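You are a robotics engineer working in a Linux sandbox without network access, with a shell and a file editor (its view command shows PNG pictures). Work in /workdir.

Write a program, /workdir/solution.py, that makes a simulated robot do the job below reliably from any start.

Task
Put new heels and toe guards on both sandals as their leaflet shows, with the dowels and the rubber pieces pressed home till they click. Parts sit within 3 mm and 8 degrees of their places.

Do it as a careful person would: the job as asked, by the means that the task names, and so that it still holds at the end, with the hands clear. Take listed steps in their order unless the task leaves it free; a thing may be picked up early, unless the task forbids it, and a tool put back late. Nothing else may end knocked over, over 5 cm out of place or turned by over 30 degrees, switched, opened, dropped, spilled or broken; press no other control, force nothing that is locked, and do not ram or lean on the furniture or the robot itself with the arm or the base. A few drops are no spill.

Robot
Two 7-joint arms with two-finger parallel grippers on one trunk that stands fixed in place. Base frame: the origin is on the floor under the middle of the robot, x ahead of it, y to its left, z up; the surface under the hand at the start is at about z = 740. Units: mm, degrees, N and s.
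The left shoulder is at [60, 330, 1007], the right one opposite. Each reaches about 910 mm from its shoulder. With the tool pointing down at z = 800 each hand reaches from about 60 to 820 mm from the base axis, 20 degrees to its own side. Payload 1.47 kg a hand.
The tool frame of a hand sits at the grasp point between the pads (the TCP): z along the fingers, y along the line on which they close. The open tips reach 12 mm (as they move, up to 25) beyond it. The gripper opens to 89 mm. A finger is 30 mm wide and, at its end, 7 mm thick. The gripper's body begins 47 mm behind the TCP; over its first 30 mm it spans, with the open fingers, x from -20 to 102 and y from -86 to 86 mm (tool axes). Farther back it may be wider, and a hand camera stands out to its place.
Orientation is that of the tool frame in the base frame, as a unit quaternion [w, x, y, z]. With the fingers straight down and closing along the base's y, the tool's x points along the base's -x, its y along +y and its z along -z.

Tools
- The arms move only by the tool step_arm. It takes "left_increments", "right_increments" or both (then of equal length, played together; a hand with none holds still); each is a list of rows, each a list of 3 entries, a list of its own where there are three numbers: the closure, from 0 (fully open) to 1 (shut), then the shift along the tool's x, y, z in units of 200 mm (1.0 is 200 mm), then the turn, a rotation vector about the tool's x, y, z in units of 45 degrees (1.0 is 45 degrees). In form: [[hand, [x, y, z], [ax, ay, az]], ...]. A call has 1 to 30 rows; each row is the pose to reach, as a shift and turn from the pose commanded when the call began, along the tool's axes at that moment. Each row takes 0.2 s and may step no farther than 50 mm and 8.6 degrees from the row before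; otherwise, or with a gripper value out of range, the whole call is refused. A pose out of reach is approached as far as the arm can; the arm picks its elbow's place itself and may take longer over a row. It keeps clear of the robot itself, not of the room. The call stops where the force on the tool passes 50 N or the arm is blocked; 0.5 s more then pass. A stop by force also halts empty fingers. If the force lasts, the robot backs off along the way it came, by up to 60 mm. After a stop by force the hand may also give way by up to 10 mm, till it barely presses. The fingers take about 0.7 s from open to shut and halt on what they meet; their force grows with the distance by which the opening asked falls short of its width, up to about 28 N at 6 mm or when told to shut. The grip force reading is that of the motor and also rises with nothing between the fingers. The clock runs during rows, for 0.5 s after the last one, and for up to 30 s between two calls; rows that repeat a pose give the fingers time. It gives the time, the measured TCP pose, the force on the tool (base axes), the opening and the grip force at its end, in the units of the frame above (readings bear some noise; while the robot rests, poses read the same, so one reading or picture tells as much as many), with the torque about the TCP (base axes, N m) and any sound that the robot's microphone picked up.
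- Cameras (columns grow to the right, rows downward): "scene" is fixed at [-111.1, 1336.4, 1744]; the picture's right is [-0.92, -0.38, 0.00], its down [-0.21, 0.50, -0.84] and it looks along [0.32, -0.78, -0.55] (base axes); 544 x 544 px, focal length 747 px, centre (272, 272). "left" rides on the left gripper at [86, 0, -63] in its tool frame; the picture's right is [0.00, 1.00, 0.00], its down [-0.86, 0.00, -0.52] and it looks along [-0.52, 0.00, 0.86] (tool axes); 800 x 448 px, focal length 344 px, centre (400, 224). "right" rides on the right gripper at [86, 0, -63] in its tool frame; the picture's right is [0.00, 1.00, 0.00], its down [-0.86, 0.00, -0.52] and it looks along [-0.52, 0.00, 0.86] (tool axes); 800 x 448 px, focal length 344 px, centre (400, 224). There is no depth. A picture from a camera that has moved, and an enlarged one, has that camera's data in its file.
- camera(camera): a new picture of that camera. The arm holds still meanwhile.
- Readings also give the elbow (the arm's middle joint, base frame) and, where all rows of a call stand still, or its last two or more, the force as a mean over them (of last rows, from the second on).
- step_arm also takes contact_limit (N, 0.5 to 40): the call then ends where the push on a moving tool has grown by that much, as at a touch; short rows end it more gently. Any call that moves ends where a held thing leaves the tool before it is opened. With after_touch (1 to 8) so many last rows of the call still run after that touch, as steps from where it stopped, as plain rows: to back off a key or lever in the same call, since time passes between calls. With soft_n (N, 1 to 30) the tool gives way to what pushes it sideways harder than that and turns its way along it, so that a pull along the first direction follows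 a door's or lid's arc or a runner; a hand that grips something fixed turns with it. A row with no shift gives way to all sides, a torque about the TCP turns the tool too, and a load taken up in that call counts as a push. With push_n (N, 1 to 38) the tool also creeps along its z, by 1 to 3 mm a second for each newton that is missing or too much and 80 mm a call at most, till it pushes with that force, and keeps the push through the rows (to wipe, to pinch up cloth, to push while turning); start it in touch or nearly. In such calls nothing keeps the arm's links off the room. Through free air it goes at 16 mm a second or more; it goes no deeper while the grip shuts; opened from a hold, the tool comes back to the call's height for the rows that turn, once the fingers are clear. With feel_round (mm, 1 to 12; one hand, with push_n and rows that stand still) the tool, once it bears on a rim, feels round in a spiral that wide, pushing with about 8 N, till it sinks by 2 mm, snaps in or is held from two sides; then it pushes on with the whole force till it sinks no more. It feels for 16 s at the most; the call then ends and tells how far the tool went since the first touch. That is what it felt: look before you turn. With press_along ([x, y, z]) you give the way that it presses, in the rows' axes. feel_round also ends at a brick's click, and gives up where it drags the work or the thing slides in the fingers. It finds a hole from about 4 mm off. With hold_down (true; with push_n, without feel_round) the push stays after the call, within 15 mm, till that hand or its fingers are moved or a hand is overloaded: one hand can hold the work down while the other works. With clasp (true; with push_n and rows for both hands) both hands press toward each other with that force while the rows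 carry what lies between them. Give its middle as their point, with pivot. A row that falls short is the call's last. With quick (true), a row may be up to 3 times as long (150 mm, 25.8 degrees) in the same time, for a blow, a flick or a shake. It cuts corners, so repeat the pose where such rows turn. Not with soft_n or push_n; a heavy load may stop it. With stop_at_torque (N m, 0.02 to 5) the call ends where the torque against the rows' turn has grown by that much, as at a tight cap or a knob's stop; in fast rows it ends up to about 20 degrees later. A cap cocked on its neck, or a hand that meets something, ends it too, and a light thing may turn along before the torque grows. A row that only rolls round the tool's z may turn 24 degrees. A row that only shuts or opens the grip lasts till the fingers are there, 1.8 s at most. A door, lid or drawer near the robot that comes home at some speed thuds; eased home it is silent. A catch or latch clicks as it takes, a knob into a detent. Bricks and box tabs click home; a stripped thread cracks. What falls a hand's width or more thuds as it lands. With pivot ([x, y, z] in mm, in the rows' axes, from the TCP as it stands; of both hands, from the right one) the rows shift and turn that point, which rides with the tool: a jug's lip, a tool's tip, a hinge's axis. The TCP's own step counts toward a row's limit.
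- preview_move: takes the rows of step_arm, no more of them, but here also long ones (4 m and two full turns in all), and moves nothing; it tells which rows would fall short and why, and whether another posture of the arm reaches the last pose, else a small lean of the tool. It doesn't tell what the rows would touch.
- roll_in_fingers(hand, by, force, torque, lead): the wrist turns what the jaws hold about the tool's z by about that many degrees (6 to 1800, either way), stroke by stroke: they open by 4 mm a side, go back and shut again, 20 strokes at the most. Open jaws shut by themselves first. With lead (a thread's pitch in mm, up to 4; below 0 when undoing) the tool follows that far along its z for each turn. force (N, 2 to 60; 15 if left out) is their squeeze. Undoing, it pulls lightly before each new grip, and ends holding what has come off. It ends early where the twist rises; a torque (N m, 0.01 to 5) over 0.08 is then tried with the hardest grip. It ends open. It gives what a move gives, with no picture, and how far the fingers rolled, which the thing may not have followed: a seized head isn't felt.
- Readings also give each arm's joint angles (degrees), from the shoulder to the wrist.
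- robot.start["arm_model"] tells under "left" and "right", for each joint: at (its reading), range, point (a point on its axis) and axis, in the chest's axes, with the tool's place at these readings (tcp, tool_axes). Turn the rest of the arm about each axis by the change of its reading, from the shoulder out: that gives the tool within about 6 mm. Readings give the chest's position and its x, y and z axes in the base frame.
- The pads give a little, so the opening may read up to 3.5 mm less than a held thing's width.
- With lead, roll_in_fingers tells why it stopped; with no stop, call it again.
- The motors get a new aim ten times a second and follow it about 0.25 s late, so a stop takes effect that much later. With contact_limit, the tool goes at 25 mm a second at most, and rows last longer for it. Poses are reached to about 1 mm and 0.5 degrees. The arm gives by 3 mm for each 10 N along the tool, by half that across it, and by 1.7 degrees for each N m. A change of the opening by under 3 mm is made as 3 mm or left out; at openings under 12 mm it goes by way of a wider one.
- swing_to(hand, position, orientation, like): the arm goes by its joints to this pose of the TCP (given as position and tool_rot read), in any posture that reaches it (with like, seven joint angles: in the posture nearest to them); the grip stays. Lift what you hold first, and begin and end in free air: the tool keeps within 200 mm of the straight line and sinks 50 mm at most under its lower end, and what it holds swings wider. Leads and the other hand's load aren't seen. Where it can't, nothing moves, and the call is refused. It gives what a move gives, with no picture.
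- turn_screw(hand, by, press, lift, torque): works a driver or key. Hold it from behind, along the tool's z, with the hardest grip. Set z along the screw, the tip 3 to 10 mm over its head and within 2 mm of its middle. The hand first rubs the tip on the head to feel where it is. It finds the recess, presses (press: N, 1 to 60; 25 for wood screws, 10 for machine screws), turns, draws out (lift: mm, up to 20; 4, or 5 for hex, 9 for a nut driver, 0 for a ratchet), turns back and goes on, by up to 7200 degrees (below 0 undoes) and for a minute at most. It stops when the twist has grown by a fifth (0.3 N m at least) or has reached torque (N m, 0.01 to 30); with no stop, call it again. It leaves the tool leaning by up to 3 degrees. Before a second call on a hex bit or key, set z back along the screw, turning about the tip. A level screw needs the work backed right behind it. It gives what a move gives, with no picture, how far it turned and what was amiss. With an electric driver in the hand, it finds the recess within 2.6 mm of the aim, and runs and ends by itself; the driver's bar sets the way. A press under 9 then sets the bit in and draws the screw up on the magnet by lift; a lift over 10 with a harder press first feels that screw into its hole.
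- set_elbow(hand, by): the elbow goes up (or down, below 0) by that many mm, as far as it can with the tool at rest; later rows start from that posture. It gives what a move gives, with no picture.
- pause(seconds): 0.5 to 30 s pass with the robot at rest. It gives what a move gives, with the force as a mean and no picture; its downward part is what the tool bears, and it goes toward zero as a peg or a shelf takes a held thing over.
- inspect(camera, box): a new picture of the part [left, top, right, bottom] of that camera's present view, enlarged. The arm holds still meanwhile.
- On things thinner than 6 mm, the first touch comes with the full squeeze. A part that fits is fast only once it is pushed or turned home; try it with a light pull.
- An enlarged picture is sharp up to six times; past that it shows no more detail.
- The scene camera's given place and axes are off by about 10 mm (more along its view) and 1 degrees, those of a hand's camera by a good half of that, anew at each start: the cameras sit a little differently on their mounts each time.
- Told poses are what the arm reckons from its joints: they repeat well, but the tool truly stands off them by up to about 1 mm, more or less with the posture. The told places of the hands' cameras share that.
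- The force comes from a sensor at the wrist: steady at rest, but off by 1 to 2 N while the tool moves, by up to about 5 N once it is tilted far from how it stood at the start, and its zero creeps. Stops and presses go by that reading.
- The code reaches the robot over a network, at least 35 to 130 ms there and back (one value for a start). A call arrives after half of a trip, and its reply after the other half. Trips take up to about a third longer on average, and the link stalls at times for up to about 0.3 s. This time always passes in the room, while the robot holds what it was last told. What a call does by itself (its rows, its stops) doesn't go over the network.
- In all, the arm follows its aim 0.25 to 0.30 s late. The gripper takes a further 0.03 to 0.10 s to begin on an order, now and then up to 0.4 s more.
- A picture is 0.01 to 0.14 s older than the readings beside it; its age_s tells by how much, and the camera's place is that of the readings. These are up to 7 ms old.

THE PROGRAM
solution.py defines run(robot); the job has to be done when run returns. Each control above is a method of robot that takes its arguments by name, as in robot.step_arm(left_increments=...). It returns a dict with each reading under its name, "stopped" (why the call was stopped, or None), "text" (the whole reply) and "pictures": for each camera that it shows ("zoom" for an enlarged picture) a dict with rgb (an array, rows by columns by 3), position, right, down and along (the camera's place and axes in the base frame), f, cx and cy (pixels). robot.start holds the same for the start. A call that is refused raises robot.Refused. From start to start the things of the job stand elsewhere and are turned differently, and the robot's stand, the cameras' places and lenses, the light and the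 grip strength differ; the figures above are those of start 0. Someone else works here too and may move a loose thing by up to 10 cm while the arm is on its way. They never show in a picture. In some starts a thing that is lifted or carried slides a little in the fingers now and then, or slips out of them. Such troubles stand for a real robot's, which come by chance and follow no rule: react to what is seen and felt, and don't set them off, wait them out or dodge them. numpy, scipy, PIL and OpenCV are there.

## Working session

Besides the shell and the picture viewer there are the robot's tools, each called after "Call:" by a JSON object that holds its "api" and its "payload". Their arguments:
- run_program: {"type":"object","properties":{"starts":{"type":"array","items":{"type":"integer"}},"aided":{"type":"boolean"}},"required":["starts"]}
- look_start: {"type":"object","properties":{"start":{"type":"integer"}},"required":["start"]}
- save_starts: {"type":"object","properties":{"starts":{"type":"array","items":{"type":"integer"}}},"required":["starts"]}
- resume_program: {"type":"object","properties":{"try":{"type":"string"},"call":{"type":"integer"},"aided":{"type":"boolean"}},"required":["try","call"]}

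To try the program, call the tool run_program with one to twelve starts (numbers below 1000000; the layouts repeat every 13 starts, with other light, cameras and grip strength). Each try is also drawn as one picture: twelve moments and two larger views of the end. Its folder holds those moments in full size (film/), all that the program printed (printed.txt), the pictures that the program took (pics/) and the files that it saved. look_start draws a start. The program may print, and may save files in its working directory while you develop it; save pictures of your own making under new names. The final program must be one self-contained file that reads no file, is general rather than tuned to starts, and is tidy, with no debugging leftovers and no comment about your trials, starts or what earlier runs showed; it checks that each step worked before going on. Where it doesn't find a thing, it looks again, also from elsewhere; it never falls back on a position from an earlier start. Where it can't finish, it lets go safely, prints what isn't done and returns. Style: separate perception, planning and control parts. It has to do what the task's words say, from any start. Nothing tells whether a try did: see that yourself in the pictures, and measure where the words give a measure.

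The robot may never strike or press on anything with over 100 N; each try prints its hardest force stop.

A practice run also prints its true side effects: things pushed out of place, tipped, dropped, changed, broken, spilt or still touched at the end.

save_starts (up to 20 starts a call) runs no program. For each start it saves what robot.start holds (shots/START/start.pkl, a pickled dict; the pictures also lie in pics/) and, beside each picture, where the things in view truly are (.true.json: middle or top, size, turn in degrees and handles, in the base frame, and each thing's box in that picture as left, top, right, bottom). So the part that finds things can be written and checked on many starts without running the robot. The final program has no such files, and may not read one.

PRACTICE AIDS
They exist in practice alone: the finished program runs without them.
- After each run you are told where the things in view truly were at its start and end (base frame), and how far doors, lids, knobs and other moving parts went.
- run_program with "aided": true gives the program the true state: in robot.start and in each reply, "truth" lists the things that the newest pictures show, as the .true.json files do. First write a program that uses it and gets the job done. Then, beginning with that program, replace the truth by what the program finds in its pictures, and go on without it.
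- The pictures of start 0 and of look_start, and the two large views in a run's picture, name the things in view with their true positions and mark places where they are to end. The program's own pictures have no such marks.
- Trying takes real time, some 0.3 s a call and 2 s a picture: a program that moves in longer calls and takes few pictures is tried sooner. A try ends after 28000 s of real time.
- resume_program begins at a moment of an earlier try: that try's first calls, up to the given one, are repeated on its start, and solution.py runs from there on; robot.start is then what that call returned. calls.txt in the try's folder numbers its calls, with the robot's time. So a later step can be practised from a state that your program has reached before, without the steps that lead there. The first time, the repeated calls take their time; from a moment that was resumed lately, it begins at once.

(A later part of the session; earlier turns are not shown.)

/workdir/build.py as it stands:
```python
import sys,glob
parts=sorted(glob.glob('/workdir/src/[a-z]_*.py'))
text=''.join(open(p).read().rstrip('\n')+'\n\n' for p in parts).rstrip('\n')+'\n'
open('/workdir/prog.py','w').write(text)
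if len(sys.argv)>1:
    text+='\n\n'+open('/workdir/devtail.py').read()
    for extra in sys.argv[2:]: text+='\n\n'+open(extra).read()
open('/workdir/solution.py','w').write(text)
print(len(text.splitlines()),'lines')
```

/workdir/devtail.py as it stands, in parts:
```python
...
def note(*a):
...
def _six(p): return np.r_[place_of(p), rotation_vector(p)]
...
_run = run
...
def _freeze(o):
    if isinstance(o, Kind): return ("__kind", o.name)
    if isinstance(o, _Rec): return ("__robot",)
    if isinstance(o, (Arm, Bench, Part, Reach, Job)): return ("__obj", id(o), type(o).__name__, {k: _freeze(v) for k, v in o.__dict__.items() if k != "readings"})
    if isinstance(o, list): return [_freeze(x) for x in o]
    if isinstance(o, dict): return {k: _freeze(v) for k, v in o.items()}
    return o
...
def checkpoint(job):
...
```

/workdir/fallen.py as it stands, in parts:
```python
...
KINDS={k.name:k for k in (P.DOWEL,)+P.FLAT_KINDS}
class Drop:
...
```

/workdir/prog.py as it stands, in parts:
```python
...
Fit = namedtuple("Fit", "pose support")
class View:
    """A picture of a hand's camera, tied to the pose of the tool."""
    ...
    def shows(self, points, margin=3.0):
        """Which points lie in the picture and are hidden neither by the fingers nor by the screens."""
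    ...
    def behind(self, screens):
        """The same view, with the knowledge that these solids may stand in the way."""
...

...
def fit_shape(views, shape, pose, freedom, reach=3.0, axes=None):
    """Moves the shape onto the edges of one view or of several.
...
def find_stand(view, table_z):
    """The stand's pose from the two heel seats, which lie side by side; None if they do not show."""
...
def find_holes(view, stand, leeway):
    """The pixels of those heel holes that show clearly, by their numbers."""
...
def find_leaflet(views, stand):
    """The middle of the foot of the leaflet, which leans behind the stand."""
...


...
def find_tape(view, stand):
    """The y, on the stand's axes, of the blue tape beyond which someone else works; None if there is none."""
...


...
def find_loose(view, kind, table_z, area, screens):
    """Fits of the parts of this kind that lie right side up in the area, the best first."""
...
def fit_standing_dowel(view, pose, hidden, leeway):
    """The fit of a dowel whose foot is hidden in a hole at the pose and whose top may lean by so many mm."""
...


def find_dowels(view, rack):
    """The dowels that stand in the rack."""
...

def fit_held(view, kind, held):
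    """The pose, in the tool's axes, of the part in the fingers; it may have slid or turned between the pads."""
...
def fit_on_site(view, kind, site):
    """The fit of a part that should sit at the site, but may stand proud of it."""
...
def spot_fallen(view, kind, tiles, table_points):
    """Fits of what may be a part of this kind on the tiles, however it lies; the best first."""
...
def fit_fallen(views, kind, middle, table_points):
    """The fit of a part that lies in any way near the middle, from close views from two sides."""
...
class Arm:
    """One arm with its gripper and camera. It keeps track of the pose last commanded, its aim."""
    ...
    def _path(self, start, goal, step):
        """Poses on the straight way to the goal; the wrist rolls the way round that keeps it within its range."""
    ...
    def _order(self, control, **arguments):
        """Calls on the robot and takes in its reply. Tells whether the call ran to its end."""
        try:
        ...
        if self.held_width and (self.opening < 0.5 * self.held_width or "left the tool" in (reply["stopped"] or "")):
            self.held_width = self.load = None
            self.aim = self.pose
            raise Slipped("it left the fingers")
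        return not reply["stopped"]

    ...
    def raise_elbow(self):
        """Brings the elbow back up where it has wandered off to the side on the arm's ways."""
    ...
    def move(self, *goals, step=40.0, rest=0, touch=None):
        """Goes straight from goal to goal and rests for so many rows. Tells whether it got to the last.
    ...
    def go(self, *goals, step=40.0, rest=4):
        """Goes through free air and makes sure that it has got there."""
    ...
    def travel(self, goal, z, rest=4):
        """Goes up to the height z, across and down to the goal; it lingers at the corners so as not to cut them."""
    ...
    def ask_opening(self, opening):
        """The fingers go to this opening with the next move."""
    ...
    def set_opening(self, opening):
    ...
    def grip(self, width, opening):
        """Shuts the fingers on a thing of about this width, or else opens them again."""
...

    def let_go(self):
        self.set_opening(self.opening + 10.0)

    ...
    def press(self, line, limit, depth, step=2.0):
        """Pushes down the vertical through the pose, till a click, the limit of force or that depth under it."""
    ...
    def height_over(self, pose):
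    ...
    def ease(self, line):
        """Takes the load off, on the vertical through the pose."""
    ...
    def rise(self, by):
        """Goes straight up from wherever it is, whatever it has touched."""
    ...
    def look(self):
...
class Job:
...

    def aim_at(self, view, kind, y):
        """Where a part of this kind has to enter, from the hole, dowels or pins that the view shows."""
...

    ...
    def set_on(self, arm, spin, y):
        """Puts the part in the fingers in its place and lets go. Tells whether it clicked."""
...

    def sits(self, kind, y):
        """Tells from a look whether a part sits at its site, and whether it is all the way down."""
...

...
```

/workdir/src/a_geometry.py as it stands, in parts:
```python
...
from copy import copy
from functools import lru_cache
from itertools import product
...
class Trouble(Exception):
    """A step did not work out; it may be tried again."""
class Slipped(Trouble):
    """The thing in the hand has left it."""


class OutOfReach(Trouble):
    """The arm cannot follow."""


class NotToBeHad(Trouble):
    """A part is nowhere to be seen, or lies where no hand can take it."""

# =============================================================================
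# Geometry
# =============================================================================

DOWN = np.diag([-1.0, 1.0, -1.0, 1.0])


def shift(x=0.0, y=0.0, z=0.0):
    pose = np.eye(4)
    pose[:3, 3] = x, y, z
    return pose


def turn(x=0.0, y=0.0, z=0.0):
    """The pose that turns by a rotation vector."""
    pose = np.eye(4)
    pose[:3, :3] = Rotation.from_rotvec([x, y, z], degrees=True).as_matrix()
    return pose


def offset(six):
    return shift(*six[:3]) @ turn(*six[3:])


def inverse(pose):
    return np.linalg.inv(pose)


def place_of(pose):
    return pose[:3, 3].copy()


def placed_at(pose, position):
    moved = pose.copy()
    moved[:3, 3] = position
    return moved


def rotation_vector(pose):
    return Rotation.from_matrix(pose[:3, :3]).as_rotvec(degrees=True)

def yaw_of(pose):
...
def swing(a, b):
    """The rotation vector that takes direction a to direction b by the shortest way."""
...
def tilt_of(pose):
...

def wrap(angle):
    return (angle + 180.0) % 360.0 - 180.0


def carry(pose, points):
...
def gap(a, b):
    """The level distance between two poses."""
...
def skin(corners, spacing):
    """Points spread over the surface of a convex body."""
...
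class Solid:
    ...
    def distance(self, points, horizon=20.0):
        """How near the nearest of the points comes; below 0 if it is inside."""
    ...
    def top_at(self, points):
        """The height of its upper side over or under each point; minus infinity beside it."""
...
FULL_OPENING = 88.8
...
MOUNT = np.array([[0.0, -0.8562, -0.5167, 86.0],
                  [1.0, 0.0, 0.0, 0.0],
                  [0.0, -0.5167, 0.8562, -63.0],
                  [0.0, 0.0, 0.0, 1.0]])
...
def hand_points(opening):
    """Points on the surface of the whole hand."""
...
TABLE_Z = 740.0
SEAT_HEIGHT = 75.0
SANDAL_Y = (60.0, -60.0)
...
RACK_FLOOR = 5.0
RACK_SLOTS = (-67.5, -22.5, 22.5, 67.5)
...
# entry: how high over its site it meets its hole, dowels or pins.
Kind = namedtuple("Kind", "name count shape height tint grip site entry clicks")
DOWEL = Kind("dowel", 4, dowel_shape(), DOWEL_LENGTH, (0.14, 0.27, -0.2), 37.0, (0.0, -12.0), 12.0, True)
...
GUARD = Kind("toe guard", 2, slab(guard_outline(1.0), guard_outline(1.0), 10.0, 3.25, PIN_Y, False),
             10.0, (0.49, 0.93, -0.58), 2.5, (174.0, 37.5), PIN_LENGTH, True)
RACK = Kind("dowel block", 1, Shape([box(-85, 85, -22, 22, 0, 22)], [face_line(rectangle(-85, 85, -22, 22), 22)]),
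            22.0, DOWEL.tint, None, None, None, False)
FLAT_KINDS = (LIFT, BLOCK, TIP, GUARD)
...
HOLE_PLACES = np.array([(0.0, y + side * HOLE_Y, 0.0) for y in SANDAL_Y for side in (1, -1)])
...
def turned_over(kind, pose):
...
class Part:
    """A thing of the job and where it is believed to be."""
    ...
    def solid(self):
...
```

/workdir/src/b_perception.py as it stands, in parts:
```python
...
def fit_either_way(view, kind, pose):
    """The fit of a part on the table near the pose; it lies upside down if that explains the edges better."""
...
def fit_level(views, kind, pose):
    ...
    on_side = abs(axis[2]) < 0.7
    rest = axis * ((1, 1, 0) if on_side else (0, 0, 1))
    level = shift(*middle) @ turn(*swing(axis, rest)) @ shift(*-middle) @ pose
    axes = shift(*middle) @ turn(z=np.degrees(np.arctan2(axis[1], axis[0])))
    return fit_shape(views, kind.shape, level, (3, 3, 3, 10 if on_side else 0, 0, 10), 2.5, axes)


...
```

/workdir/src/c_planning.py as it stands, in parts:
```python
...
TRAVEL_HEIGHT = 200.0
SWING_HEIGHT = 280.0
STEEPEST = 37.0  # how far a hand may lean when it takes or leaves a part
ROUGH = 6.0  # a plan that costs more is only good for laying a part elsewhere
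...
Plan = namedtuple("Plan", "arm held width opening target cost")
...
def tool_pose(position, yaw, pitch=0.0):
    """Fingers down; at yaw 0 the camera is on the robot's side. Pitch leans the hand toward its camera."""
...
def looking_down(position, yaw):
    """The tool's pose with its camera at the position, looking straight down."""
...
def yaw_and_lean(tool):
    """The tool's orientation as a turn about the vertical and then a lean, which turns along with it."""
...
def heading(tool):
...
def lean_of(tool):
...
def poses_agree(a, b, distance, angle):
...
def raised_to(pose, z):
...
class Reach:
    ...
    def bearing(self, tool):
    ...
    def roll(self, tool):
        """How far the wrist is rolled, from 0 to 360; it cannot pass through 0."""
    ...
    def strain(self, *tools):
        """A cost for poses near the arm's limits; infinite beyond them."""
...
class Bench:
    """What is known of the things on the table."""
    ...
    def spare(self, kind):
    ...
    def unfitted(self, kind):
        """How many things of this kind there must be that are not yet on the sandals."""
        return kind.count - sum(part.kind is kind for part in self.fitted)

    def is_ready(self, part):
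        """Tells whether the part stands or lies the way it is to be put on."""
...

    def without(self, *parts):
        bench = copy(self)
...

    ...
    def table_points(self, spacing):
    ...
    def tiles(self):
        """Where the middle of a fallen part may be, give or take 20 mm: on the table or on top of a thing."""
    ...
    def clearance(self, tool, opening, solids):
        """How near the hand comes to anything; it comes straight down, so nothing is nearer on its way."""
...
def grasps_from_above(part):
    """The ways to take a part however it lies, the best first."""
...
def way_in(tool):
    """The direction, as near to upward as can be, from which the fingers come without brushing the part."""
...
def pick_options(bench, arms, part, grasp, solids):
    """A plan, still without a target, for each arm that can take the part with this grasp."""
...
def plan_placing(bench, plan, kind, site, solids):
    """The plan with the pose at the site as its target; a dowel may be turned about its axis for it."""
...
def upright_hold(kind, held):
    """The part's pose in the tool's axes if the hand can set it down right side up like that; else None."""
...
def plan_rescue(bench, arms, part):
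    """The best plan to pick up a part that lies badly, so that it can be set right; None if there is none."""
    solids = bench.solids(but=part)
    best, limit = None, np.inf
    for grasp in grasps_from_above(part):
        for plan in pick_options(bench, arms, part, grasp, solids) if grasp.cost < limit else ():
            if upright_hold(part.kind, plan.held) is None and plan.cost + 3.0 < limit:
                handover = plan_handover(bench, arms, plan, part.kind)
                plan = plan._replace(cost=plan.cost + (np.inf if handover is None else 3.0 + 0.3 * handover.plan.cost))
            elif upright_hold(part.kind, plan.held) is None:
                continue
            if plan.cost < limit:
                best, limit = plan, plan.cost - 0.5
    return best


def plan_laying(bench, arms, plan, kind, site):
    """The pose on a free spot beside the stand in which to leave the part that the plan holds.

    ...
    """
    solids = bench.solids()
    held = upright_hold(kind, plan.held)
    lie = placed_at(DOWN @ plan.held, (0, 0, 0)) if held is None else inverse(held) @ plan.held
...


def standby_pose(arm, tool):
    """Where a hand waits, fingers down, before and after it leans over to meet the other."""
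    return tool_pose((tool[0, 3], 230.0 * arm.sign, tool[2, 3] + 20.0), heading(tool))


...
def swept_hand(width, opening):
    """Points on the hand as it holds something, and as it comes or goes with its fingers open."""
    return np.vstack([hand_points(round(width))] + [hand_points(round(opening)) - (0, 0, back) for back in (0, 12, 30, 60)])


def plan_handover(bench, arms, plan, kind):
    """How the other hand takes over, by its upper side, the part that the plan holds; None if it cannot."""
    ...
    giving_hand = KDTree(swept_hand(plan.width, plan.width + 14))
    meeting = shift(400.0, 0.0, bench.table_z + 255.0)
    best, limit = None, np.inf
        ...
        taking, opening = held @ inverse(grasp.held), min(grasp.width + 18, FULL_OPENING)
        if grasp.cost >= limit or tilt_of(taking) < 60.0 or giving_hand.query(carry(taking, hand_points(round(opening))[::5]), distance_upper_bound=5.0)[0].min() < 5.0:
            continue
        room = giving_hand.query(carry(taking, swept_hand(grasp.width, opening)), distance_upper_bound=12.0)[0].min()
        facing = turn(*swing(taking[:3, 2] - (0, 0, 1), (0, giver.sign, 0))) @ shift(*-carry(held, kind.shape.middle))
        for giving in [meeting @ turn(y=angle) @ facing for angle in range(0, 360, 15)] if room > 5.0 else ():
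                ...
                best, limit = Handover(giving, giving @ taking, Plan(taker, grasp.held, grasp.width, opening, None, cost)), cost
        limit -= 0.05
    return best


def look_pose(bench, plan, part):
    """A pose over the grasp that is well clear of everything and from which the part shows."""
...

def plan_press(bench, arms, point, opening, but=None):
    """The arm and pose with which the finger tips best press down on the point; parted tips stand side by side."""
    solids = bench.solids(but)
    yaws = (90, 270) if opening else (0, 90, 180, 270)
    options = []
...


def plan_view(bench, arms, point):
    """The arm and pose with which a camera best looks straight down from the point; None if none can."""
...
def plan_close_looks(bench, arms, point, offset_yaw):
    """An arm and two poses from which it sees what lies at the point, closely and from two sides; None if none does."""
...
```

```bash
cd /workdir; python3 - <<'EOF'
p='src/a_geometry.py'; s=open(p).read()
s=s.replace('"name count shape','"name number shape')
open(p,'w').write(s)
p='src/c_planning.py'; s=open(p).read()
s=s.replace("kind.count","kind.number")
s=s.replace('''        if grasp.cost >= limit or tilt_of(taking) < 60.0 or giving_hand.query(carry(taking, hand_points(round(opening))[::5]), distance_upper_bound=5.0)[0].min() < 5.0:
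            continue
        room = giving_hand.query(carry(taking, swept_hand(grasp.width, opening)), distance_upper_bound=12.0)[0].min()
''','''        if grasp.cost + 1.5 > limit or tilt_of(taking) < 60.0:
            continue
        room = giving_hand.query(carry(taking, swept_hand(grasp.width, opening)), distance_upper_bound=12.0)[0].min()
''').replace("        limit -= 0.05\n","")
s=s.replace('''            if upright_hold(part.kind, plan.held) is None and plan.cost + 3.0 < limit:
                handover = plan_handover(bench, arms, plan, part.kind)
                plan = plan._replace(cost=plan.cost + (np.inf if handover is None else 3.0 + 0.3 * handover.plan.cost))
            elif upright_hold(part.kind, plan.held) is None:
                continue
''','''            if upright_hold(part.kind, plan.held) is None:
                handover = plan.cost + 3.0 < limit and plan_handover(bench, arms, plan, part.kind)
                plan = plan._replace(cost=plan.cost + (3.0 + 0.3 * handover.plan.cost if handover else np.inf))
''')
s=s.replace('''    def without(self''','''    def settled(self, kind, pose):
        """The part at this pose, or at the nearby one in which it truly rests."""
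        if kind is DOWEL:
            pose = turned_over(kind, pose) if tilt_of(pose) > 90.0 else pose
            tilt, (x, y, _) = tilt_of(pose), pose[:3, 2]
            return Part(kind, shift(*place_of(pose)) @ turn(z=np.degrees(np.arctan2(y, x))) @ turn(y=tilt * (tilt > 2.0)))
        middle = carry(pose, kind.shape.middle)
        for up in (1, -1):
            level = shift(*middle[:2], self.table_z + kind.height / 2) @ turn(*swing(pose[:3, 2], (0, 0, up))) @ shift(*-middle) @ pose
            if poses_agree(level, pose, 3.0, 3.0):
                return Part(kind, level)
        return Part(kind, pose)

    def without(self''')
open(p,'w').write(s)

p='src/d_control.py'; s=open(p).read()
s=s.replace('''            self.held_width = self.load = None
            self.aim = self.pose
            raise Slipped("it left the fingers")''','''            self.ask_opening(self.held_width + 8.0)
            self.aim = self.pose
            raise Slipped("it left the fingers")''')
s=s.replace('''    def let_go(self):
        self.set_opening(self.opening + 10.0)''','''    def let_go(self, play=10.0):
        self.set_opening(self.opening + play)''')
s+='''

class Crew:
    """The two arms, which take turns over the stand."""

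    def __init__(self, robot):
        readings = dict(robot.start)
        self.left, self.right = [Arm(robot, side, readings) for side in ("left", "right")]
        self.working = None

    @property
    def arms(self):
        """Both arms, the working one first."""
        return [self.right, self.left] if self.working is self.right else [self.left, self.right]

    def park(self, arm):
        rest = tool_pose((450, 500 * arm.sign, 1020), heading(arm.aim))
        if arm.reach.strain(rest) > 0:
            rest = tool_pose(place_of(rest), arm.reach.bearing(rest) + np.clip(arm.reach.roll(arm.aim), 45, 315))
        if not poses_agree(arm.aim, rest, 2.0, 2.0):
            arm.travel(rest, rest[2, 3], rest=0)

    def use(self, arm):
        """Gives this arm the room over the stand."""
        if arm is not self.working:
            self.park(self.right if arm is self.left else self.left)
            self.working = arm

    def hand_over(self, giver, handover):
        """The other hand takes the part from the giver in the air."""
        plan, taker = handover.plan, handover.plan.arm
        self.working = None
        taker.ask_opening(plan.opening)
        for arm, tool in ((giver, handover.giving), (taker, handover.taking)):
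            arm.travel(standby_pose(arm, tool), tool[2, 3], rest=0)
        taker.go(handover.taking @ shift(z=-PARTING), rest=0)
        giver.go(handover.giving @ shift(z=-PARTING), handover.giving, step=25.0)
        if not taker.move(handover.taking, step=5.0, touch=4.0) and not poses_agree(taker.pose, handover.taking, 2.5, 3.0):
            raise Trouble("the hands are in each other's way")
        giver.move(giver.aim)
        taker.grip(plan.width, plan.opening)
        taker.load = Part(giver.load.kind, plan.held)
        giver.let_go(14.0)
        self.straighten(giver)
        self.straighten(taker)

    def straighten(self, arm):
        """Draws a hand that has met the other one back, and turns its fingers down again."""
        arm.move(arm.aim @ shift(z=-PARTING * (abs(arm.aim[1, 3]) < 60.0)), step=15.0)
        arm.idle_force = arm.force
        arm.go(standby_pose(arm, placed_at(arm.aim, (*MEETING[:2], TABLE_Z + MEETING[2]))), rest=0)
        arm.raise_elbow()

    def disengage(self):
        """Takes the hands out of whatever they were at when a step failed."""
        for arm in sorted(self.arms, key=lambda arm: arm.load is not None):
            if arm.load is None:
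                arm.move(arm.aim, rest=2)
            if arm.aim[2, 3] < TABLE_Z + TRAVEL_HEIGHT:
                arm.rise(min(60.0, TABLE_Z + TRAVEL_HEIGHT - arm.aim[2, 3]))
            elif self.working is None and abs(arm.aim[1, 3]) < STANDBY_Y - 5.0:
                self.straighten(arm)
'''
open(p,'w').write(s)
p='src/c_planning.py'; s=open(p).read()
s=s.replace('''STEEPEST = ''','''MEETING = (400.0, 0.0, 255.0)  # where, and how high over the table, one hand gives a part to the other
STANDBY_Y = 230.0
PARTING = 60.0
STEEPEST = ''',1)
s=s.replace("230.0 * arm.sign","STANDBY_Y * arm.sign").replace("meeting = shift(400.0, 0.0, bench.table_z + 255.0)","meeting = shift(*MEETING) @ shift(z=TABLE_Z)")
s=s.replace("for back in (0, 12, 30, 60)","for back in (0, 12, 30, PARTING)").replace("def plan_handover(bench, arms, plan, kind)","def plan_handover(arms, plan, kind)").replace("plan_handover(bench, arms,","plan_handover(arms,")
open(p,'w').write(s)

p='src/e_job.py'; s=open(p).read()
put=s[s.index("    def aim_at("):s.index("    def sits(")]
open('src/e_scout.py','w').write('''
# =============================================================================
# Finding things
# =============================================================================

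VANTAGES = list(product((-110.0, 30.0, 160.0), (-180.0, 0.0, 190.0)))


class Scout:
    """Moves the hands' cameras about and keeps the picture of the bench up to date."""

    def __init__(self, robot, crew):
        self.robot, self.crew = robot, crew
        self.bench = None
        self.close_looks = 0

    def use(self, arm):
        """Gives this arm the room, and goes by the stand as its camera has measured it."""
        self.crew.use(arm)
        if arm.stand is not None:
            self.bench.stand = arm.stand

    def locate_stand(self):
        for arm in self.crew.arms:
            stand = find_stand(View(self.robot.start["pictures"][arm.side], place_of(arm.pose), arm.opening, MOUNT), TABLE_Z)
            if stand is not None:
                return stand
        return self.search_stand()

    def search_stand(self):
        for x, y in product((400, 500, 300), (0, -120, 120)):
            arm = self.crew.left if y > 0 else self.crew.right
            self.crew.use(arm)
            arm.travel(looking_down((x, y, TABLE_Z + 380), 0), TABLE_Z + SWING_HEIGHT)
            stand = find_stand(arm.look(), TABLE_Z)
            if stand is not None:
                return stand
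        raise Trouble("the sandals' stand is not to be seen")

    def calibrate(self, arm):
        """Looks at the heel holes from all sides to learn where the camera sits and the stand stands."""
        self.crew.use(arm)
        for turned in (0, 15, -15):
            sightings = []
            for yaw, pitch, aside in ((0, 15, 0), (0, -15, 40), (90, -10, -50), (180, 10, -30), (180, -25, 40), (270, -10, 50)):
                tool = tool_pose(place_of(self.bench.stand), (yaw + turned * (yaw > 0)) * arm.sign, pitch)
                arm.go(tool @ shift(0, aside * arm.sign, -120))
                view = arm.look()
                sightings.append((view, find_holes(view, self.bench.stand, 35.0)))
            if sum(bool(holes) for _, holes in sightings) >= 5:
                mount, stand, misfit = calibrate(sightings, self.bench.stand)
                note("CAL", arm.side, [len(h) for _, h in sightings], _six(inverse(MOUNT) @ mount), _six(stand), misfit)
                if misfit < 0.4:
                    arm.mount, arm.stand, self.bench.stand = mount, stand, stand
                    return
            self.bench.stand = self.search_stand()
            self.crew.use(arm)
        raise Trouble("the %s camera does not show the heel holes clearly" % arm.side)

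    def look_from(self, arm, tool):
        self.use(arm)
        arm.ask_opening(FULL_OPENING)
        arm.travel(tool, self.bench.travel_z)
        return arm.look()

    def on_stand(self, x, y, height):
        """The point at this height over the table, for a place given on the stand's axes."""
        return carry(self.bench.stand, (x, y, height - SEAT_HEIGHT))

    def take_stock(self, view, kinds, middle, reach):
        """Brings the list of loose things up to date with what the view shows within so many mm, in x and y, of the middle."""
        bench = self.bench
        area = (middle[0] - reach[0], middle[0] + reach[0], middle[1] - reach[1], middle[1] + reach[1])
        for kind in kinds:
            fits = find_loose(view, kind, bench.table_z, area, bench.without(*bench.loose).solids())
            found = [Part(kind, fit.pose) for fit in fits]
            kept = [part for part in bench.spare(kind) if all(gap(part.pose, other.pose) > 25 for other in found)]
            kept.sort(key=lambda part: view.shows(carry(part.pose, kind.shape.corners)).mean())
            bench.loose = bench.without(*bench.spare(kind)).loose + (found + kept)[:bench.unfitted(kind)]
            note("STOCK", kind.name, [(np.round(_six(f.pose)[[0, 1, 5]], 1).tolist(), round(f.support, 2)) for f in fits], len(kept))

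    def survey_side(self, arm):
        view = self.look_from(arm, looking_down(self.on_stand(50, 180 * arm.sign, 300), 270 * arm.sign))
        self.take_stock(view, FLAT_KINDS, self.on_stand(50, 200 * arm.sign, 0), (250, 100))
        return view

    def survey_dowels(self):
        """Finds the dowels' block, and looks which of its holes hold a dowel."""
        bench = self.bench
        bench.loose = bench.without(*bench.spare(RACK), *bench.spare(DOWEL)).loose
        for x, y in [(-110, 0)] + VANTAGES:
            point = self.on_stand(x, y, 280)
            outlook = (self.crew.left, looking_down(point, 0)) if x < 0 and y == 0 else plan_view(bench, self.crew.arms, point)
            if outlook and not bench.spare(RACK):
                self.take_stock(self.look_from(*outlook), [RACK], point, (110, 160))
        for rack in bench.spare(RACK):
            view = self.look_from(*plan_rack_look(bench, self.crew.arms, rack))
            fits = find_dowels(view, rack.pose)
            note("DOWELS", [round(f.support, 2) for f in fits])
            bench.loose += [Part(DOWEL, rack.pose @ shift(x, 0, RACK_FLOOR)) for x, fit in zip(RACK_SLOTS, fits) if fit.support > 0.5]

    def get_bearings(self):
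        self.bench = Bench(self.locate_stand())
        views = []
        for arm in (self.crew.right, self.crew.left):
            self.calibrate(arm)
            views.append(self.survey_side(arm))
        self.bench.leaflet = find_leaflet(views, self.bench.stand)
        self.bench.tape = find_tape(views[1], self.bench.stand)
        note("LEAFLET", _six(self.bench.leaflet), "tape", self.bench.tape)
        self.survey_dowels()

    def look_closely(self, point):
        """Views of the point from two sides, and each time from others; none if no camera gets there."""
        self.close_looks += 1
        arm, tools = plan_close_looks(self.bench, self.crew.arms, point, 11.0 * self.close_looks) or (None, ())
        return [self.look_from(arm, tool) for tool in tools]

    def examine(self, kind, point):
        """Tells from close by whether a part of this kind lies at the point, and if so notes how it lies."""
        bench = self.bench
        solids = bench.solids()
        views = [view.behind(solids) for view in self.look_closely(point)]
        if not views:
            return False
        fit = fit_fallen(views, kind, point, bench.table_points(15.0))
        part = bench.settled(kind, fit.pose)
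        inside = min(solid.distance(part.middle[None]) for solid in solids) < 0.0
        note("EXAMINE", kind.name, point, part.middle, "tilt", tilt_of(part.pose), fit.support, inside)
        if fit.support < 0.52 or inside or part.middle[2] < bench.table_z:
            return False
        bench.loose.append(part)
        return True

    def search(self, kind, start):
        """Looks for a part of this kind that is not where it should be, first round the start, then all over."""
        bench = self.bench
        if kind is DOWEL:
            self.survey_dowels()
        points = sorted((self.on_stand(x, y, 300) for x, y in VANTAGES), key=lambda point: np.linalg.norm((point - start)[:2]))
        leads, seen = [], [part.middle for part in bench.loose + bench.fitted if part.kind is not RACK]
        for number, point in enumerate([np.r_[start[:2], points[0][2]]] + points):
            if len(bench.spare(kind)) >= bench.unfitted(kind):
                return
            outlook = plan_view(bench, self.crew.arms, point)
            if outlook:
                view = self.look_from(*outlook)
                if number == 0:
                    self.take_stock(view, [other for other in FLAT_KINDS + (RACK,) if other is not kind], point, (130, 130))
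                for fit in spot_fallen(view.behind(bench.solids()), kind, bench.tiles(), bench.table_points(15.0)):
                    middle = carry(fit.pose, kind.shape.middle)
                    leads.append((fit.support - 0.0005 * np.linalg.norm((middle - start)[:2]), middle))
            for _ in range(2):
                leads = [lead for lead in leads if all(np.linalg.norm((lead[1] - other) * (1, 1, 0.3)) > 14.0 for other in seen)]
                promise, middle = max(leads, key=lambda lead: lead[0], default=(0.0, None))
                note("LEAD", number, promise, middle)
                if promise > max(0.55 - 0.05 * number, 0.3):
                    seen.append(middle)
                    if self.examine(kind, middle):
                        return

    def sight(self, view, part):
        """The part as it lies now; None if it is gone from there."""
        bench, kind = self.bench, part.kind
        view = view.behind(bench.solids(but=part))
        if bench.is_ready(part) and kind is DOWEL:
            fit = fit_standing_dowel(view, part.pose, RACK.height - RACK_FLOOR, 3.0)
            fit = Fit(placed_at(part.pose, (*carry(fit.pose, (0, 0, 45))[:2], part.pose[2, 3])), fit.support)
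        elif bench.is_ready(part):
            fit = fit_either_way(view, kind, placed_at(part.pose, (*part.pose[:2, 3], bench.table_z)))
        else:
            fit = fit_shape(view, kind.shape, part.pose, (1.5, 1.5, 0.2, 0, 0, 2), 2.0, shift(*part.middle))
        note("SIGHT", kind.name, _six(fit.pose), fit.support)
        return Part(kind, fit.pose) if fit.support > (0.6 if bench.is_ready(part) and kind is not DOWEL else 0.5) else None
''')
open('src/f_job.py','w').write('''
# =============================================================================
# The job
# =============================================================================

STEPS = [(DOWEL, y) for y in HOLE_PLACES[:, 1]] + [(kind, y) for kind in FLAT_KINDS for y in SANDAL_Y]
NUDGES = ((0, 0), (0, 0), (0, 1.3), (0, -1.3), (1.3, 0), (-1.3, 0))
ATTEMPTS = 12


class Job:
    def __init__(self, robot):
        self.crew = Crew(robot)
        self.scout = Scout(robot, self.crew)
        self.last_seen = None  # where a part was before it went missing

    @property
    def bench(self):
        return self.scout.bench

    # ----- getting a part into the hand

    def choose(self, kind, site):
        """The part to take next and the plan for it; one that lies badly is seen to first."""
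        bench, arms = self.bench, self.crew.arms
        ready = [part for part in bench.spare(kind) if bench.is_ready(part)]
        for part in bench.spare(kind):
            plan = part not in ready and plan_rescue(bench, arms, part)
            if plan:
                return plan, part
        for planner in (partial(plan_transfer, site=site), plan_rescue):
            options = [(plan, part) for part in ready for plan in [planner(bench, arms, part)] if plan]
            if options:
                return min(options, key=lambda option: option[0].cost + 0.4 * arms.index(option[0].arm))
        raise NotToBeHad("no %s is to be seen where a hand can take it" % kind.name)

    def take(self, plan, part):
        """Looks once more at the part and picks it up."""
        bench, arm = self.bench, plan.arm
        self.scout.use(arm)
        arm.ask_opening(plan.opening)
        arm.travel(look_pose(bench, plan, part), bench.travel_z)
        found = self.scout.sight(arm.look(), part)
        bench.loose.remove(part)
        self.last_seen = part.middle
        if found is None:
            raise Trouble("the %s is no longer where it was" % part.kind.name)
        if not poses_agree(found.pose, part.pose, 15.0, 30.0):
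            bench.loose.append(found)
            raise Trouble("the %s lies otherwise than it seemed" % part.kind.name)
        tool = found.pose @ inverse(plan.held)
        bench.snags.append(tool)
        before = shift(*40.0 * way_in(tool)) @ tool
        arm.go(raised_to(before, arm.aim[2, 3]), rest=0)
        if not arm.move(before, tool, step=5.0, touch=4.0) and arm.height_over(tool) > 2.0:
            raise Trouble("something is in the fingers' way to the %s" % part.kind.name)
        arm.grip(plan.width, plan.opening)
        arm.load = Part(part.kind, inverse(arm.pose) @ found.pose)
        self.last_seen = None
        arm.go(shift(z=25.0) @ arm.aim, step=10.0, rest=0)
        bench.snags.pop()

    def hold_of(self, arm):
        """Looks how the part sits in the fingers, and gives that as a plan without a target."""
        arm.go(raised_to(arm.aim, self.bench.table_z + 170.0))
        fit = fit_held(arm.look(), arm.load.kind, arm.load.pose)
        note("HOLD", _six(inverse(arm.load.pose) @ fit.pose), fit.support)
        if fit.support > 0.45:
            arm.load.pose = fit.pose
        return Plan(arm, arm.load.pose, arm.held_width, None, None, 0.0)

    def set_right(self, arm):
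        """Gets the part in the fingers right side up, by way of the other hand if need be. Returns the hold on it."""
        kind, hold = arm.load.kind, self.hold_of(arm)
        if upright_hold(kind, hold.held) is None:
            handover = plan_handover(self.crew.arms, hold, kind)
            if handover is None:
                raise Trouble("the other hand cannot take the %s over" % kind.name)
            note("HANDOVER", arm.side, yaw_and_lean(handover.giving), yaw_and_lean(handover.taking), handover.plan.width, handover.plan.cost)
            self.crew.hand_over(arm, handover)
            hold = self.hold_of(handover.plan.arm)
            self.scout.use(hold.arm)
        held = upright_hold(kind, hold.held)
        hold.arm.load.pose = hold.held if held is None else held
        return hold._replace(held=hold.arm.load.pose)

    def lay_down(self, hold, site):
        """Leaves the part in the fingers on a free spot of the table."""
        arm, kind = hold.arm, hold.arm.load.kind
        self.scout.use(arm)
        target = plan_laying(self.bench, self.crew.arms, hold, kind, site)
        note("LAY", _six(target))
        tool = target @ inverse(hold.held)
        arm.travel(shift(z=50.0) @ tool, tool[2, 3] + CARRYING_HEIGHT, rest=0)
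        arm.move(shift(z=-6.0) @ tool, step=5.0, touch=3.0)
        arm.ease(tool)
        arm.let_go()
        part = Part(kind, target)
        if self.bench.is_ready(part):
            self.bench.loose.append(part)
        else:
            self.last_seen = part.middle
        arm.rise(50.0)

    def fetch(self, kind, site):
        """Takes a part and returns the plan for it; or None if it could only be laid out to be taken better."""
        if len(self.bench.spare(kind)) < self.bench.unfitted(kind) and (self.last_seen is not None or not self.bench.spare(kind)):
            self.scout.search(kind, place_of(site) if self.last_seen is None else self.last_seen)
        self.last_seen = None
        plan, part = self.choose(kind, site)
        note("PLAN", kind.name, plan.arm.side, part.middle, yaw_and_lean(part.pose @ inverse(plan.held)), plan.width, plan.cost, plan.target is None)
        self.take(plan, part)
        if plan.target is not None:
            return plan
        hold = self.set_right(plan.arm)
        if kind is DOWEL:
            plan = plan_placing(self.bench, hold, kind, site, self.bench.solids())
            if plan.cost < np.inf:
                return plan
        self.lay_down(hold, site)
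        return None

    # ----- putting it in its place

'''+put+'''    def sits(self, views, kind, y):
        """Tells whether the views show a part at its site, and whether it is all the way down."""
        site = self.bench.site(kind, y)
        fit = max((fit_on_site(view, kind, site) for view in views), key=lambda fit: fit.support, default=Fit(site, 0.0))
        note("INSPECT", kind.name, _six(inverse(site) @ fit.pose), fit.support)
        return fit.support > 0.6, fit.pose[2, 3] - site[2, 3] < 2.5

    def press_home(self, kind, y):
        """Presses on the part with the finger tips, and makes sure that it ends at its height."""
        top = carry(self.bench.site(kind, y), (0, 0, kind.height))
        opening = 0.0 if kind.clicks else 20.0
        arm, tool = plan_press(self.bench, self.crew.arms, top, opening)
        self.scout.use(arm)
        arm.ask_opening(opening)
        arm.travel(shift(z=kind.entry + 15.0) @ tool, top[2] + kind.entry + 45.0)
        arm.sounds.clear()
        note("PRESS", _six(tool))
        arm.move(shift(z=-3.0) @ tool, step=3.0, touch=3.0)
        arm.press(tool, 38.0 if kind.clicks else 20.0, 3.5, step=3.0)
        height = arm.height_over(tool)
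        note("END", arm.clicked, height, arm.push)
        arm.ease(tool)
        arm.rise(kind.entry + 30.0)
        if not (arm.clicked or abs(height) < 2.2):
            raise Trouble("the %s is %.1f mm off its height" % (kind.name, height))

    # ----- the steps

    def clear_hands(self, site):
        """Frees the hands after a step has failed."""
        self.crew.disengage()
        for arm in self.crew.arms:
            if arm.load is not None:
                self.lay_down(self.hold_of(arm), site)

    def attempt(self, kind, y):
        """One go at putting a part in its place. Tells whether it is there now."""
        site = self.bench.site(kind, y)
        if self.last_seen is not None and np.linalg.norm((self.last_seen - place_of(site))[:2]) < 35.0:
            self.last_seen, fallen_from = None, self.last_seen
            if self.sits(self.scout.look_closely(carry(site, (0, 0, kind.height))), kind, y)[0]:
                self.press_home(kind, y)
                return True
            self.last_seen = fallen_from
        plan = self.fetch(kind, site)
        if plan is None:
            return False
        clicked = self.set_on(plan.arm, placed_at(inverse(site) @ plan.target, (0, 0, 0)), y)
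        self.last_seen = place_of(site)
        there, down = self.sits([plan.arm.look()], kind, y)
        if not (there and down and clicked == kind.clicks):
            self.press_home(kind, y)
        return True

    def fit(self, kind, y):
        """Puts a part in its place, whatever happens on the way. Tells whether that was done."""
        attempts, failed = ATTEMPTS, False
        while attempts > 0:
            attempts -= 1
            try:
                if failed:
                    self.clear_hands(self.bench.site(kind, y))
                failed = False
                if self.attempt(kind, y):
                    self.bench.fitted.append(Part(kind, self.bench.site(kind, y)))
                    self.last_seen = None
                    return True
            except Trouble as trouble:
                note("TROUBLE", repr(trouble))
                checkpoint(self)
                print("%s: %s" % (name_of(kind, y), trouble))
                failed = True
                if isinstance(trouble, Slipped):
                    self.last_seen = trouble.place
                if isinstance(trouble, NotToBeHad):
                    self.bench.loose = self.bench.without(*self.bench.spare(kind)).loose
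                    attempts -= ATTEMPTS // 3
        self.last_seen = None
        self.clear_hands(self.bench.site(kind, y))
        return False

    def withdraw(self):
        """Leaves the hands empty and clear of everything."""
        for step in (lambda: self.bench and self.clear_hands(self.bench.stand), *[partial(self.crew.park, arm) for arm in self.crew.arms]):
            try:
                step()
            except Trouble as trouble:
                print(trouble)


def name_of(kind, y):
    return "%s on the %s sandal" % (kind.name, "left" if y > 0 else "right")


def run(robot):
    job = Job(robot)
    left_over = list(STEPS)
    try:
        job.scout.get_bearings()
        for kind, y in STEPS:
            checkpoint(job)
            beneath = [other for other, at in left_over[:left_over.index((kind, y))] if at * y > 0 and other is not kind]
            if (kind is GUARD or not beneath) and job.fit(kind, y):
                left_over.remove((kind, y))
    except Trouble as trouble:
        print(trouble)
    job.withdraw()
    print("Not done: " + ", ".join(name_of(*step) for step in left_over) if left_over else "All parts are on.")
''')
import os; os.remove('src/e_job.py')
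p='src/a_geometry.py'; s=open(p).read()
s=s.replace("from functools import lru_cache","from functools import lru_cache, partial")
s=s.replace('''    """The thing in the hand has left it."""
''','''    """The thing in the hand has left it."""

    def __init__(self, place):
        super().__init__("it left the fingers")
        self.place = place
''')
open(p,'w').write(s)
p='src/d_control.py'; s=open(p).read()
s=s.replace('raise Slipped("it left the fingers")','raise Slipped(place_of(self.pose))')
open(p,'w').write(s)
p='src/c_planning.py'; s=open(p).read()
s=s.replace("SWING_HEIGHT = 280.0","CARRYING_HEIGHT = 150.0\nSWING_HEIGHT = 280.0")
s=s.replace("def plan_press(bench, arms, point, opening, but=None):","def plan_press(bench, arms, point, opening):").replace("    solids = bench.solids(but)\n    yaws","    solids = bench.solids()\n    yaws")
s+='''

def plan_rack_look(bench, arms, rack):
    """The arm and pose from which the dowels in their block show side by side."""
    solids = bench.solids()
    options = []
    for arm, side, askew in product(arms, (90, -90), (0, 20, -20)):
        yaw = yaw_of(rack.pose) + side + askew
        tool = tool_pose(rack.middle + (0, 0, 130), yaw, 10.0)
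        cost = arm.reach.strain(tool) + 0.01 * abs(wrap(yaw)) + 0.02 * abs(askew) + 0.5 * arms.index(arm)
        if cost < np.inf and bench.clearance(tool, FULL_OPENING, solids) > 10.0:
            options.append((cost, arm, tool))
    if not options:
        raise Trouble("no camera gets to the dowels' block")
    return min(options, key=lambda option: option[0])[1:]
'''
open(p,'w').write(s)
p='devtail.py'; s=open(p).read()
s=s.replace("(Arm, Bench, Part, Reach, Job)","(Arm, Bench, Part, Reach, Job, Crew, Scout)")
open(p,'w').write(s)
EOF
python3 build.py; python3 -m pyflakes prog.py 2>/dev/null | grep -v "note\|_six\|checkpoint"; cat > t27.py <<'EOF'
"""rescue plans for the fitted poses of the drop runs"""
from fallen import *
from prog import *
import time,types
P.note=lambda *a:None
st=pickle.load(open('/workdir/shots/0/start.pkl','rb'))
rob=types.SimpleNamespace(start=st); crew=Crew(rob)
out=pickle.load(open('/tmp/close%s.pkl'%sys.argv[1],'rb')); D={}
for n,name,s,m,ids,pose,bad,c in out:
    d=D.get(n) or Drop(n); D[n]=d; b=copy(d.bench); kind=KINDS[name]
    if bad: continue
    b.fitted=[] if kind is DOWEL else [Part(DOWEL,b.site(DOWEL,y)) for y in HOLE_PLACES[:,1]]
    part=b.settled(kind,pose)
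    if b.is_ready(part): continue
    t0=time.time(); plan=plan_rescue(b,crew.arms,part); t1=time.time()
    txt='%s %s at %s tilt %.0f: '%(n[9:],name[-5:],np.round(part.middle-place_of(b.stand)+(0,0,75)).astype(int),tilt_of(part.pose))
    if plan:
        tool=part.pose@inverse(plan.held); txt+='%s lean %.0f w %.0f cost %.1f'%(plan.arm.side[0],lean_of(tool),plan.width,plan.cost)
        if upright_hold(kind,plan.held) is None:
            h=plan_handover(crew.arms,plan,kind); txt+=' HO %.0f/%.0f %.0f/%.0f w %.0f c %.1f'%(heading(h.giving),lean_of(h.giving),heading(h.taking),lean_of(h.taking),h.plan.width,h.plan.cost)
    print(txt,'%.0fs'%(t1-t0),flush=True)
EOF
export OMP_NUM_THREADS=1 OPENBLAS_NUM_THREADS=1; (python3 t27.py 0 > /tmp/a.txt 2>&1 &  python3 t27.py 6 > /tmp/b.txt 2>&1; wait); cat /tmp/a.txt /tmp/b.txt
```

```text
2119 lines
0  lift at [-5 68 79] tilt 0: r lean 0 w 53 cost 2.5 0s
0 block at [ 94 142  21] tilt 9: l lean 0 w 64 cost 3.4 1s
0  lift at [-8 -4 14] tilt 0:  1s
0 block at [ 84 207  26] tilt 95: l lean 5 w 30 cost 4.4 HO -45/90 135/90 w 52 c 3.3 5s
0 guard at [  93 -231    5] tilt 180: r lean 0 w 33 cost 5.9 HO 180/90 -90/90 w 52 c 7.6 20s
0 guard at [  49 -146    5] tilt 180: r lean 0 w 33 cost 8.5 HO 166/87 -91/87 w 52 c 9.8 17s
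1 block at [-65  11  15] tilt 180: r lean 0 w 55 cost 4.9 HO 60/90 -150/90 w 52 c 3.1 10s
1  lift at [-56 145  12] tilt 180: l lean 0 w 56 cost 4.9 HO -60/90 150/90 w 53 c 3.1 2s
1 dowel at [-155  162    4] tilt 90: l lean 0 w 10 cost 4.1 HO 90/45 105/45 w 10 c 1.5 2s
1 dowel at [-94  50  26] tilt 90:  1s
1 guard at [219  43   5] tilt 180:  1s
1 dowel at [-57 -72  10] tilt 78: l lean 0 w 10 cost 3.8 HO -98/43 98/43 w 10 c 2.3 7s
4 l tip at [  -5 -158   14] tilt 157: r lean 5 w 49 cost 5.5 HO -137/84 -133/84 w 47 c 4.0 7s
4 dowel at [-1  0 15] tilt 90:  1s
4 dowel at [-68 -44  25] tilt 90:  1s
10 dowel at [-99 -67  26] tilt 90: l lean 14 w 10 cost 8.0 HO -94/52 94/52 w 10 c 1.5 1s
10 guard at [  55 -202    5] tilt 180: r lean 0 w 33 cost 5.8 HO 60/90 -150/90 w 52 c 7.6 15s
6 block at [ -80 -248   24] tilt 95: r lean 2 w 55 cost 4.1 HO 96/49 174/49 w 52 c 3.3 9s
6 block at [ 10 125  22] tilt 18: l lean 0 w 55 cost 1.0 0s
6 guard at [ -81 -201    5] tilt 180: r lean 0 w 33 cost 5.8 HO 60/90 -150/90 w 52 c 7.6 13s
6 l tip at [ 177 -214    5] tilt 180: r lean 0 w 49 cost 4.6 HO -180/90 -90/90 w 47 c 3.4 2s
6 guard at [156  34 118] tilt 0: l lean 0 w 33 cost 1.0 0s
7  lift at [-46  22  12] tilt 18: l lean 28 w 56 cost 5.4 1s
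7  lift at [-42 255   4] tilt 180: l lean 0 w 53 cost 6.0 HO -180/90 90/90 w 56 c 1.6 4s
7 dowel at [-95  47  27] tilt 90: l lean 0 w 10 cost 5.6 HO -96/47 96/47 w 10 c 1.5 2s
7 dowel at [-65  63  10] tilt 78:  6s
7 l tip at [ -50 -104   11] tilt 11: r lean 4 w 57 cost 5.5 1s
7 dowel at [ -64 -109   20] tilt 90: r lean 0 w 10 cost 4.3 HO -90/45 135/45 w 10 c 1.5 2s
7 l tip at [  85 -139   10] tilt 167: r lean 6 w 47 cost 7.4 HO 95/84 175/84 w 49 c 2.0 6s
```

```bash
cd /workdir; python3 - <<'EOF'
p='src/c_planning.py'; s=open(p).read()
old=s[s.index("    best, limit = None, np.inf\n    for grasp in grasps_from_above"):s.index("def plan_laying(")]
new='''    best, limit = None, np.inf
    for grasp in grasps_from_above(part):
        detour = 3.0 * (upright_hold(part.kind, grasp.held) is None)
        for plan in pick_options(bench, arms, part, grasp, solids) if grasp.cost + detour < limit else ():
            if plan.cost + detour < limit and (not detour or plan_handover(arms, plan, part.kind)):
                best, limit = plan, plan.cost + detour - 0.3
    return best


'''
s=s.replace(old,new)
old=s[s.index("    def settled("):s.index("    def without(")]
new='''    def settled(self, kind, pose):
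        """The part at the pose as it truly rests: level if it nearly is, and in touch with what is under it."""
        if kind is DOWEL:
            pose = turned_over(kind, pose) if tilt_of(pose) > 90.0 else pose
            pose = shift(*place_of(pose)) @ turn(z=np.degrees(np.arctan2(pose[1, 2], pose[0, 2]))) @ turn(y=tilt_of(pose))
        if not 3.0 < tilt_of(pose) < 177.0:
            pose = leaned(pose, carry(pose, kind.shape.middle), pose[:3, 2] * (0, 0, 1))
        points = carry(pose, skin(kind.shape.corners, 4.0))
        rises = np.hstack([self.table_z - points[:, 2]] + [solid.top_at(points) - points[:, 2] for solid in self.solids()])
        rise = rises[rises < 4.5].max(initial=-np.inf)
        return Part(kind, shift(z=rise) @ pose if rise > -4.5 else pose)

'''
s=s.replace(old,new)
open(p,'w').write(s)
p='src/a_geometry.py'; s=open(p).read()
s=s.replace('''def wrap(angle):''','''def leaned(pose, pivot, direction):
    """The pose turned about the pivot so that its z points in the direction."""
    return shift(*pivot) @ turn(*swing(pose[:3, 2], direction)) @ shift(*-pivot) @ pose


def wrap(angle):''')
open(p,'w').write(s)
p='src/b_perception.py'; s=open(p).read()
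s=s.replace('''    rest = axis * ((1, 1, 0) if on_side else (0, 0, 1))
    level = shift(*middle) @ turn(*swing(axis, rest)) @ shift(*-middle) @ pose
''','''    level = leaned(pose, middle, axis * ((1, 1, 0) if on_side else (0, 0, 1)))
''')
open(p,'w').write(s)
EOF
python3 build.py; export OMP_NUM_THREADS=1 OPENBLAS_NUM_THREADS=1; (python3 t27.py 0 > /tmp/a.txt 2>&1 &  python3 t27.py 6 > /tmp/b.txt 2>&1; wait); cat /tmp/a.txt /tmp/b.txt | grep -E "dowel|:  "
cat > ex/forced.py <<'EOF'
# the whole job, with drops made on purpose to exercise the recovery
_line_up = Job.line_up
_DROPS = {}
def _dropping(self, arm, spin, y):
    kind = arm.load.kind; rng = _DROPS["rng"]
    key = (kind.name, y)
    if key not in _DROPS:
        _DROPS[key] = 1
        if rng.uniform() < (0.3 if kind is DOWEL else 0.75):
            tool = self.bench.site(kind, y) @ spin @ inverse(arm.load.pose)
            z = tool[2, 3] + 5 + (76 if kind is DOWEL else kind.entry + 25)
            top = raised_to(arm.aim, z); end = raised_to(tool, z)
            path = arm._path(top, end, 20.0); t = rng.uniform(-0.3, 0.75)
            if t < 0: arm.go(raised_to(arm.aim, z + 120 * t), rest=0)
            else: arm.go(top, top, path[int(t * len(path))], rest=0)
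            arm.ask_opening(arm.opening + 14); arm.move(shift(*rng.uniform(-15, 15, 2)) @ arm.aim, step=5.0, rest=3)
            note("DROP", kind.name, round(t, 2), _six(arm.pose)[:3])
            raise Slipped(place_of(arm.pose))
    return _line_up(self, arm, spin, y)
Job.line_up = _dropping
_examine = Scout.examine
def _ex(self, kind, point):
    r = _examine(self, kind, point)
    note("  TRUE", [(t["centre"], t["tilt"]) for t in self.robot.truth or [] if t["name"] == kind.name and np.linalg.norm(np.array(t["centre"]) - point) < 40])
    return r
Scout.examine = _ex
def experiment(robot):
    _DROPS["rng"] = np.random.default_rng(int(robot.start["left_position"][0] * 10) + 1)
    _run(robot)
EOF
python3 build.py dev ex/forced.py
```

```text
2120 lines
0  lift at [-8 -4 12] tilt 0:  1s
1 dowel at [-155  162    5] tilt 90: l lean 0 w 10 cost 0.6 HO 90/45 105/45 w 10 c 1.5 1s
1 dowel at [-94  50  27] tilt 90: l lean 0 w 10 cost 2.2 HO -96/47 96/47 w 10 c 1.5 1s
1 guard at [219  43   5] tilt 180:  1s
1 dowel at [-57 -72  11] tilt 78: l lean 0 w 10 cost 0.1 HO -98/43 98/43 w 10 c 2.3 1s
4 dowel at [-1  0 13] tilt 90:  1s
4 dowel at [-68 -44  27] tilt 90: l lean 0 w 10 cost 2.6 HO 90/45 105/45 w 10 c 1.5 1s
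10 dowel at [-99 -67  27] tilt 90: l lean 0 w 10 cost 2.2 HO -96/47 96/47 w 10 c 1.5 1s
7 dowel at [-95  47  27] tilt 90: l lean 0 w 10 cost 2.2 HO -96/47 96/47 w 10 c 1.5 1s
7 dowel at [-65  63  11] tilt 78:  6s
7 dowel at [ -64 -109   20] tilt 90: r lean 0 w 10 cost 0.9 HO -90/45 135/45 w 10 c 1.5 1s
2231 lines
```

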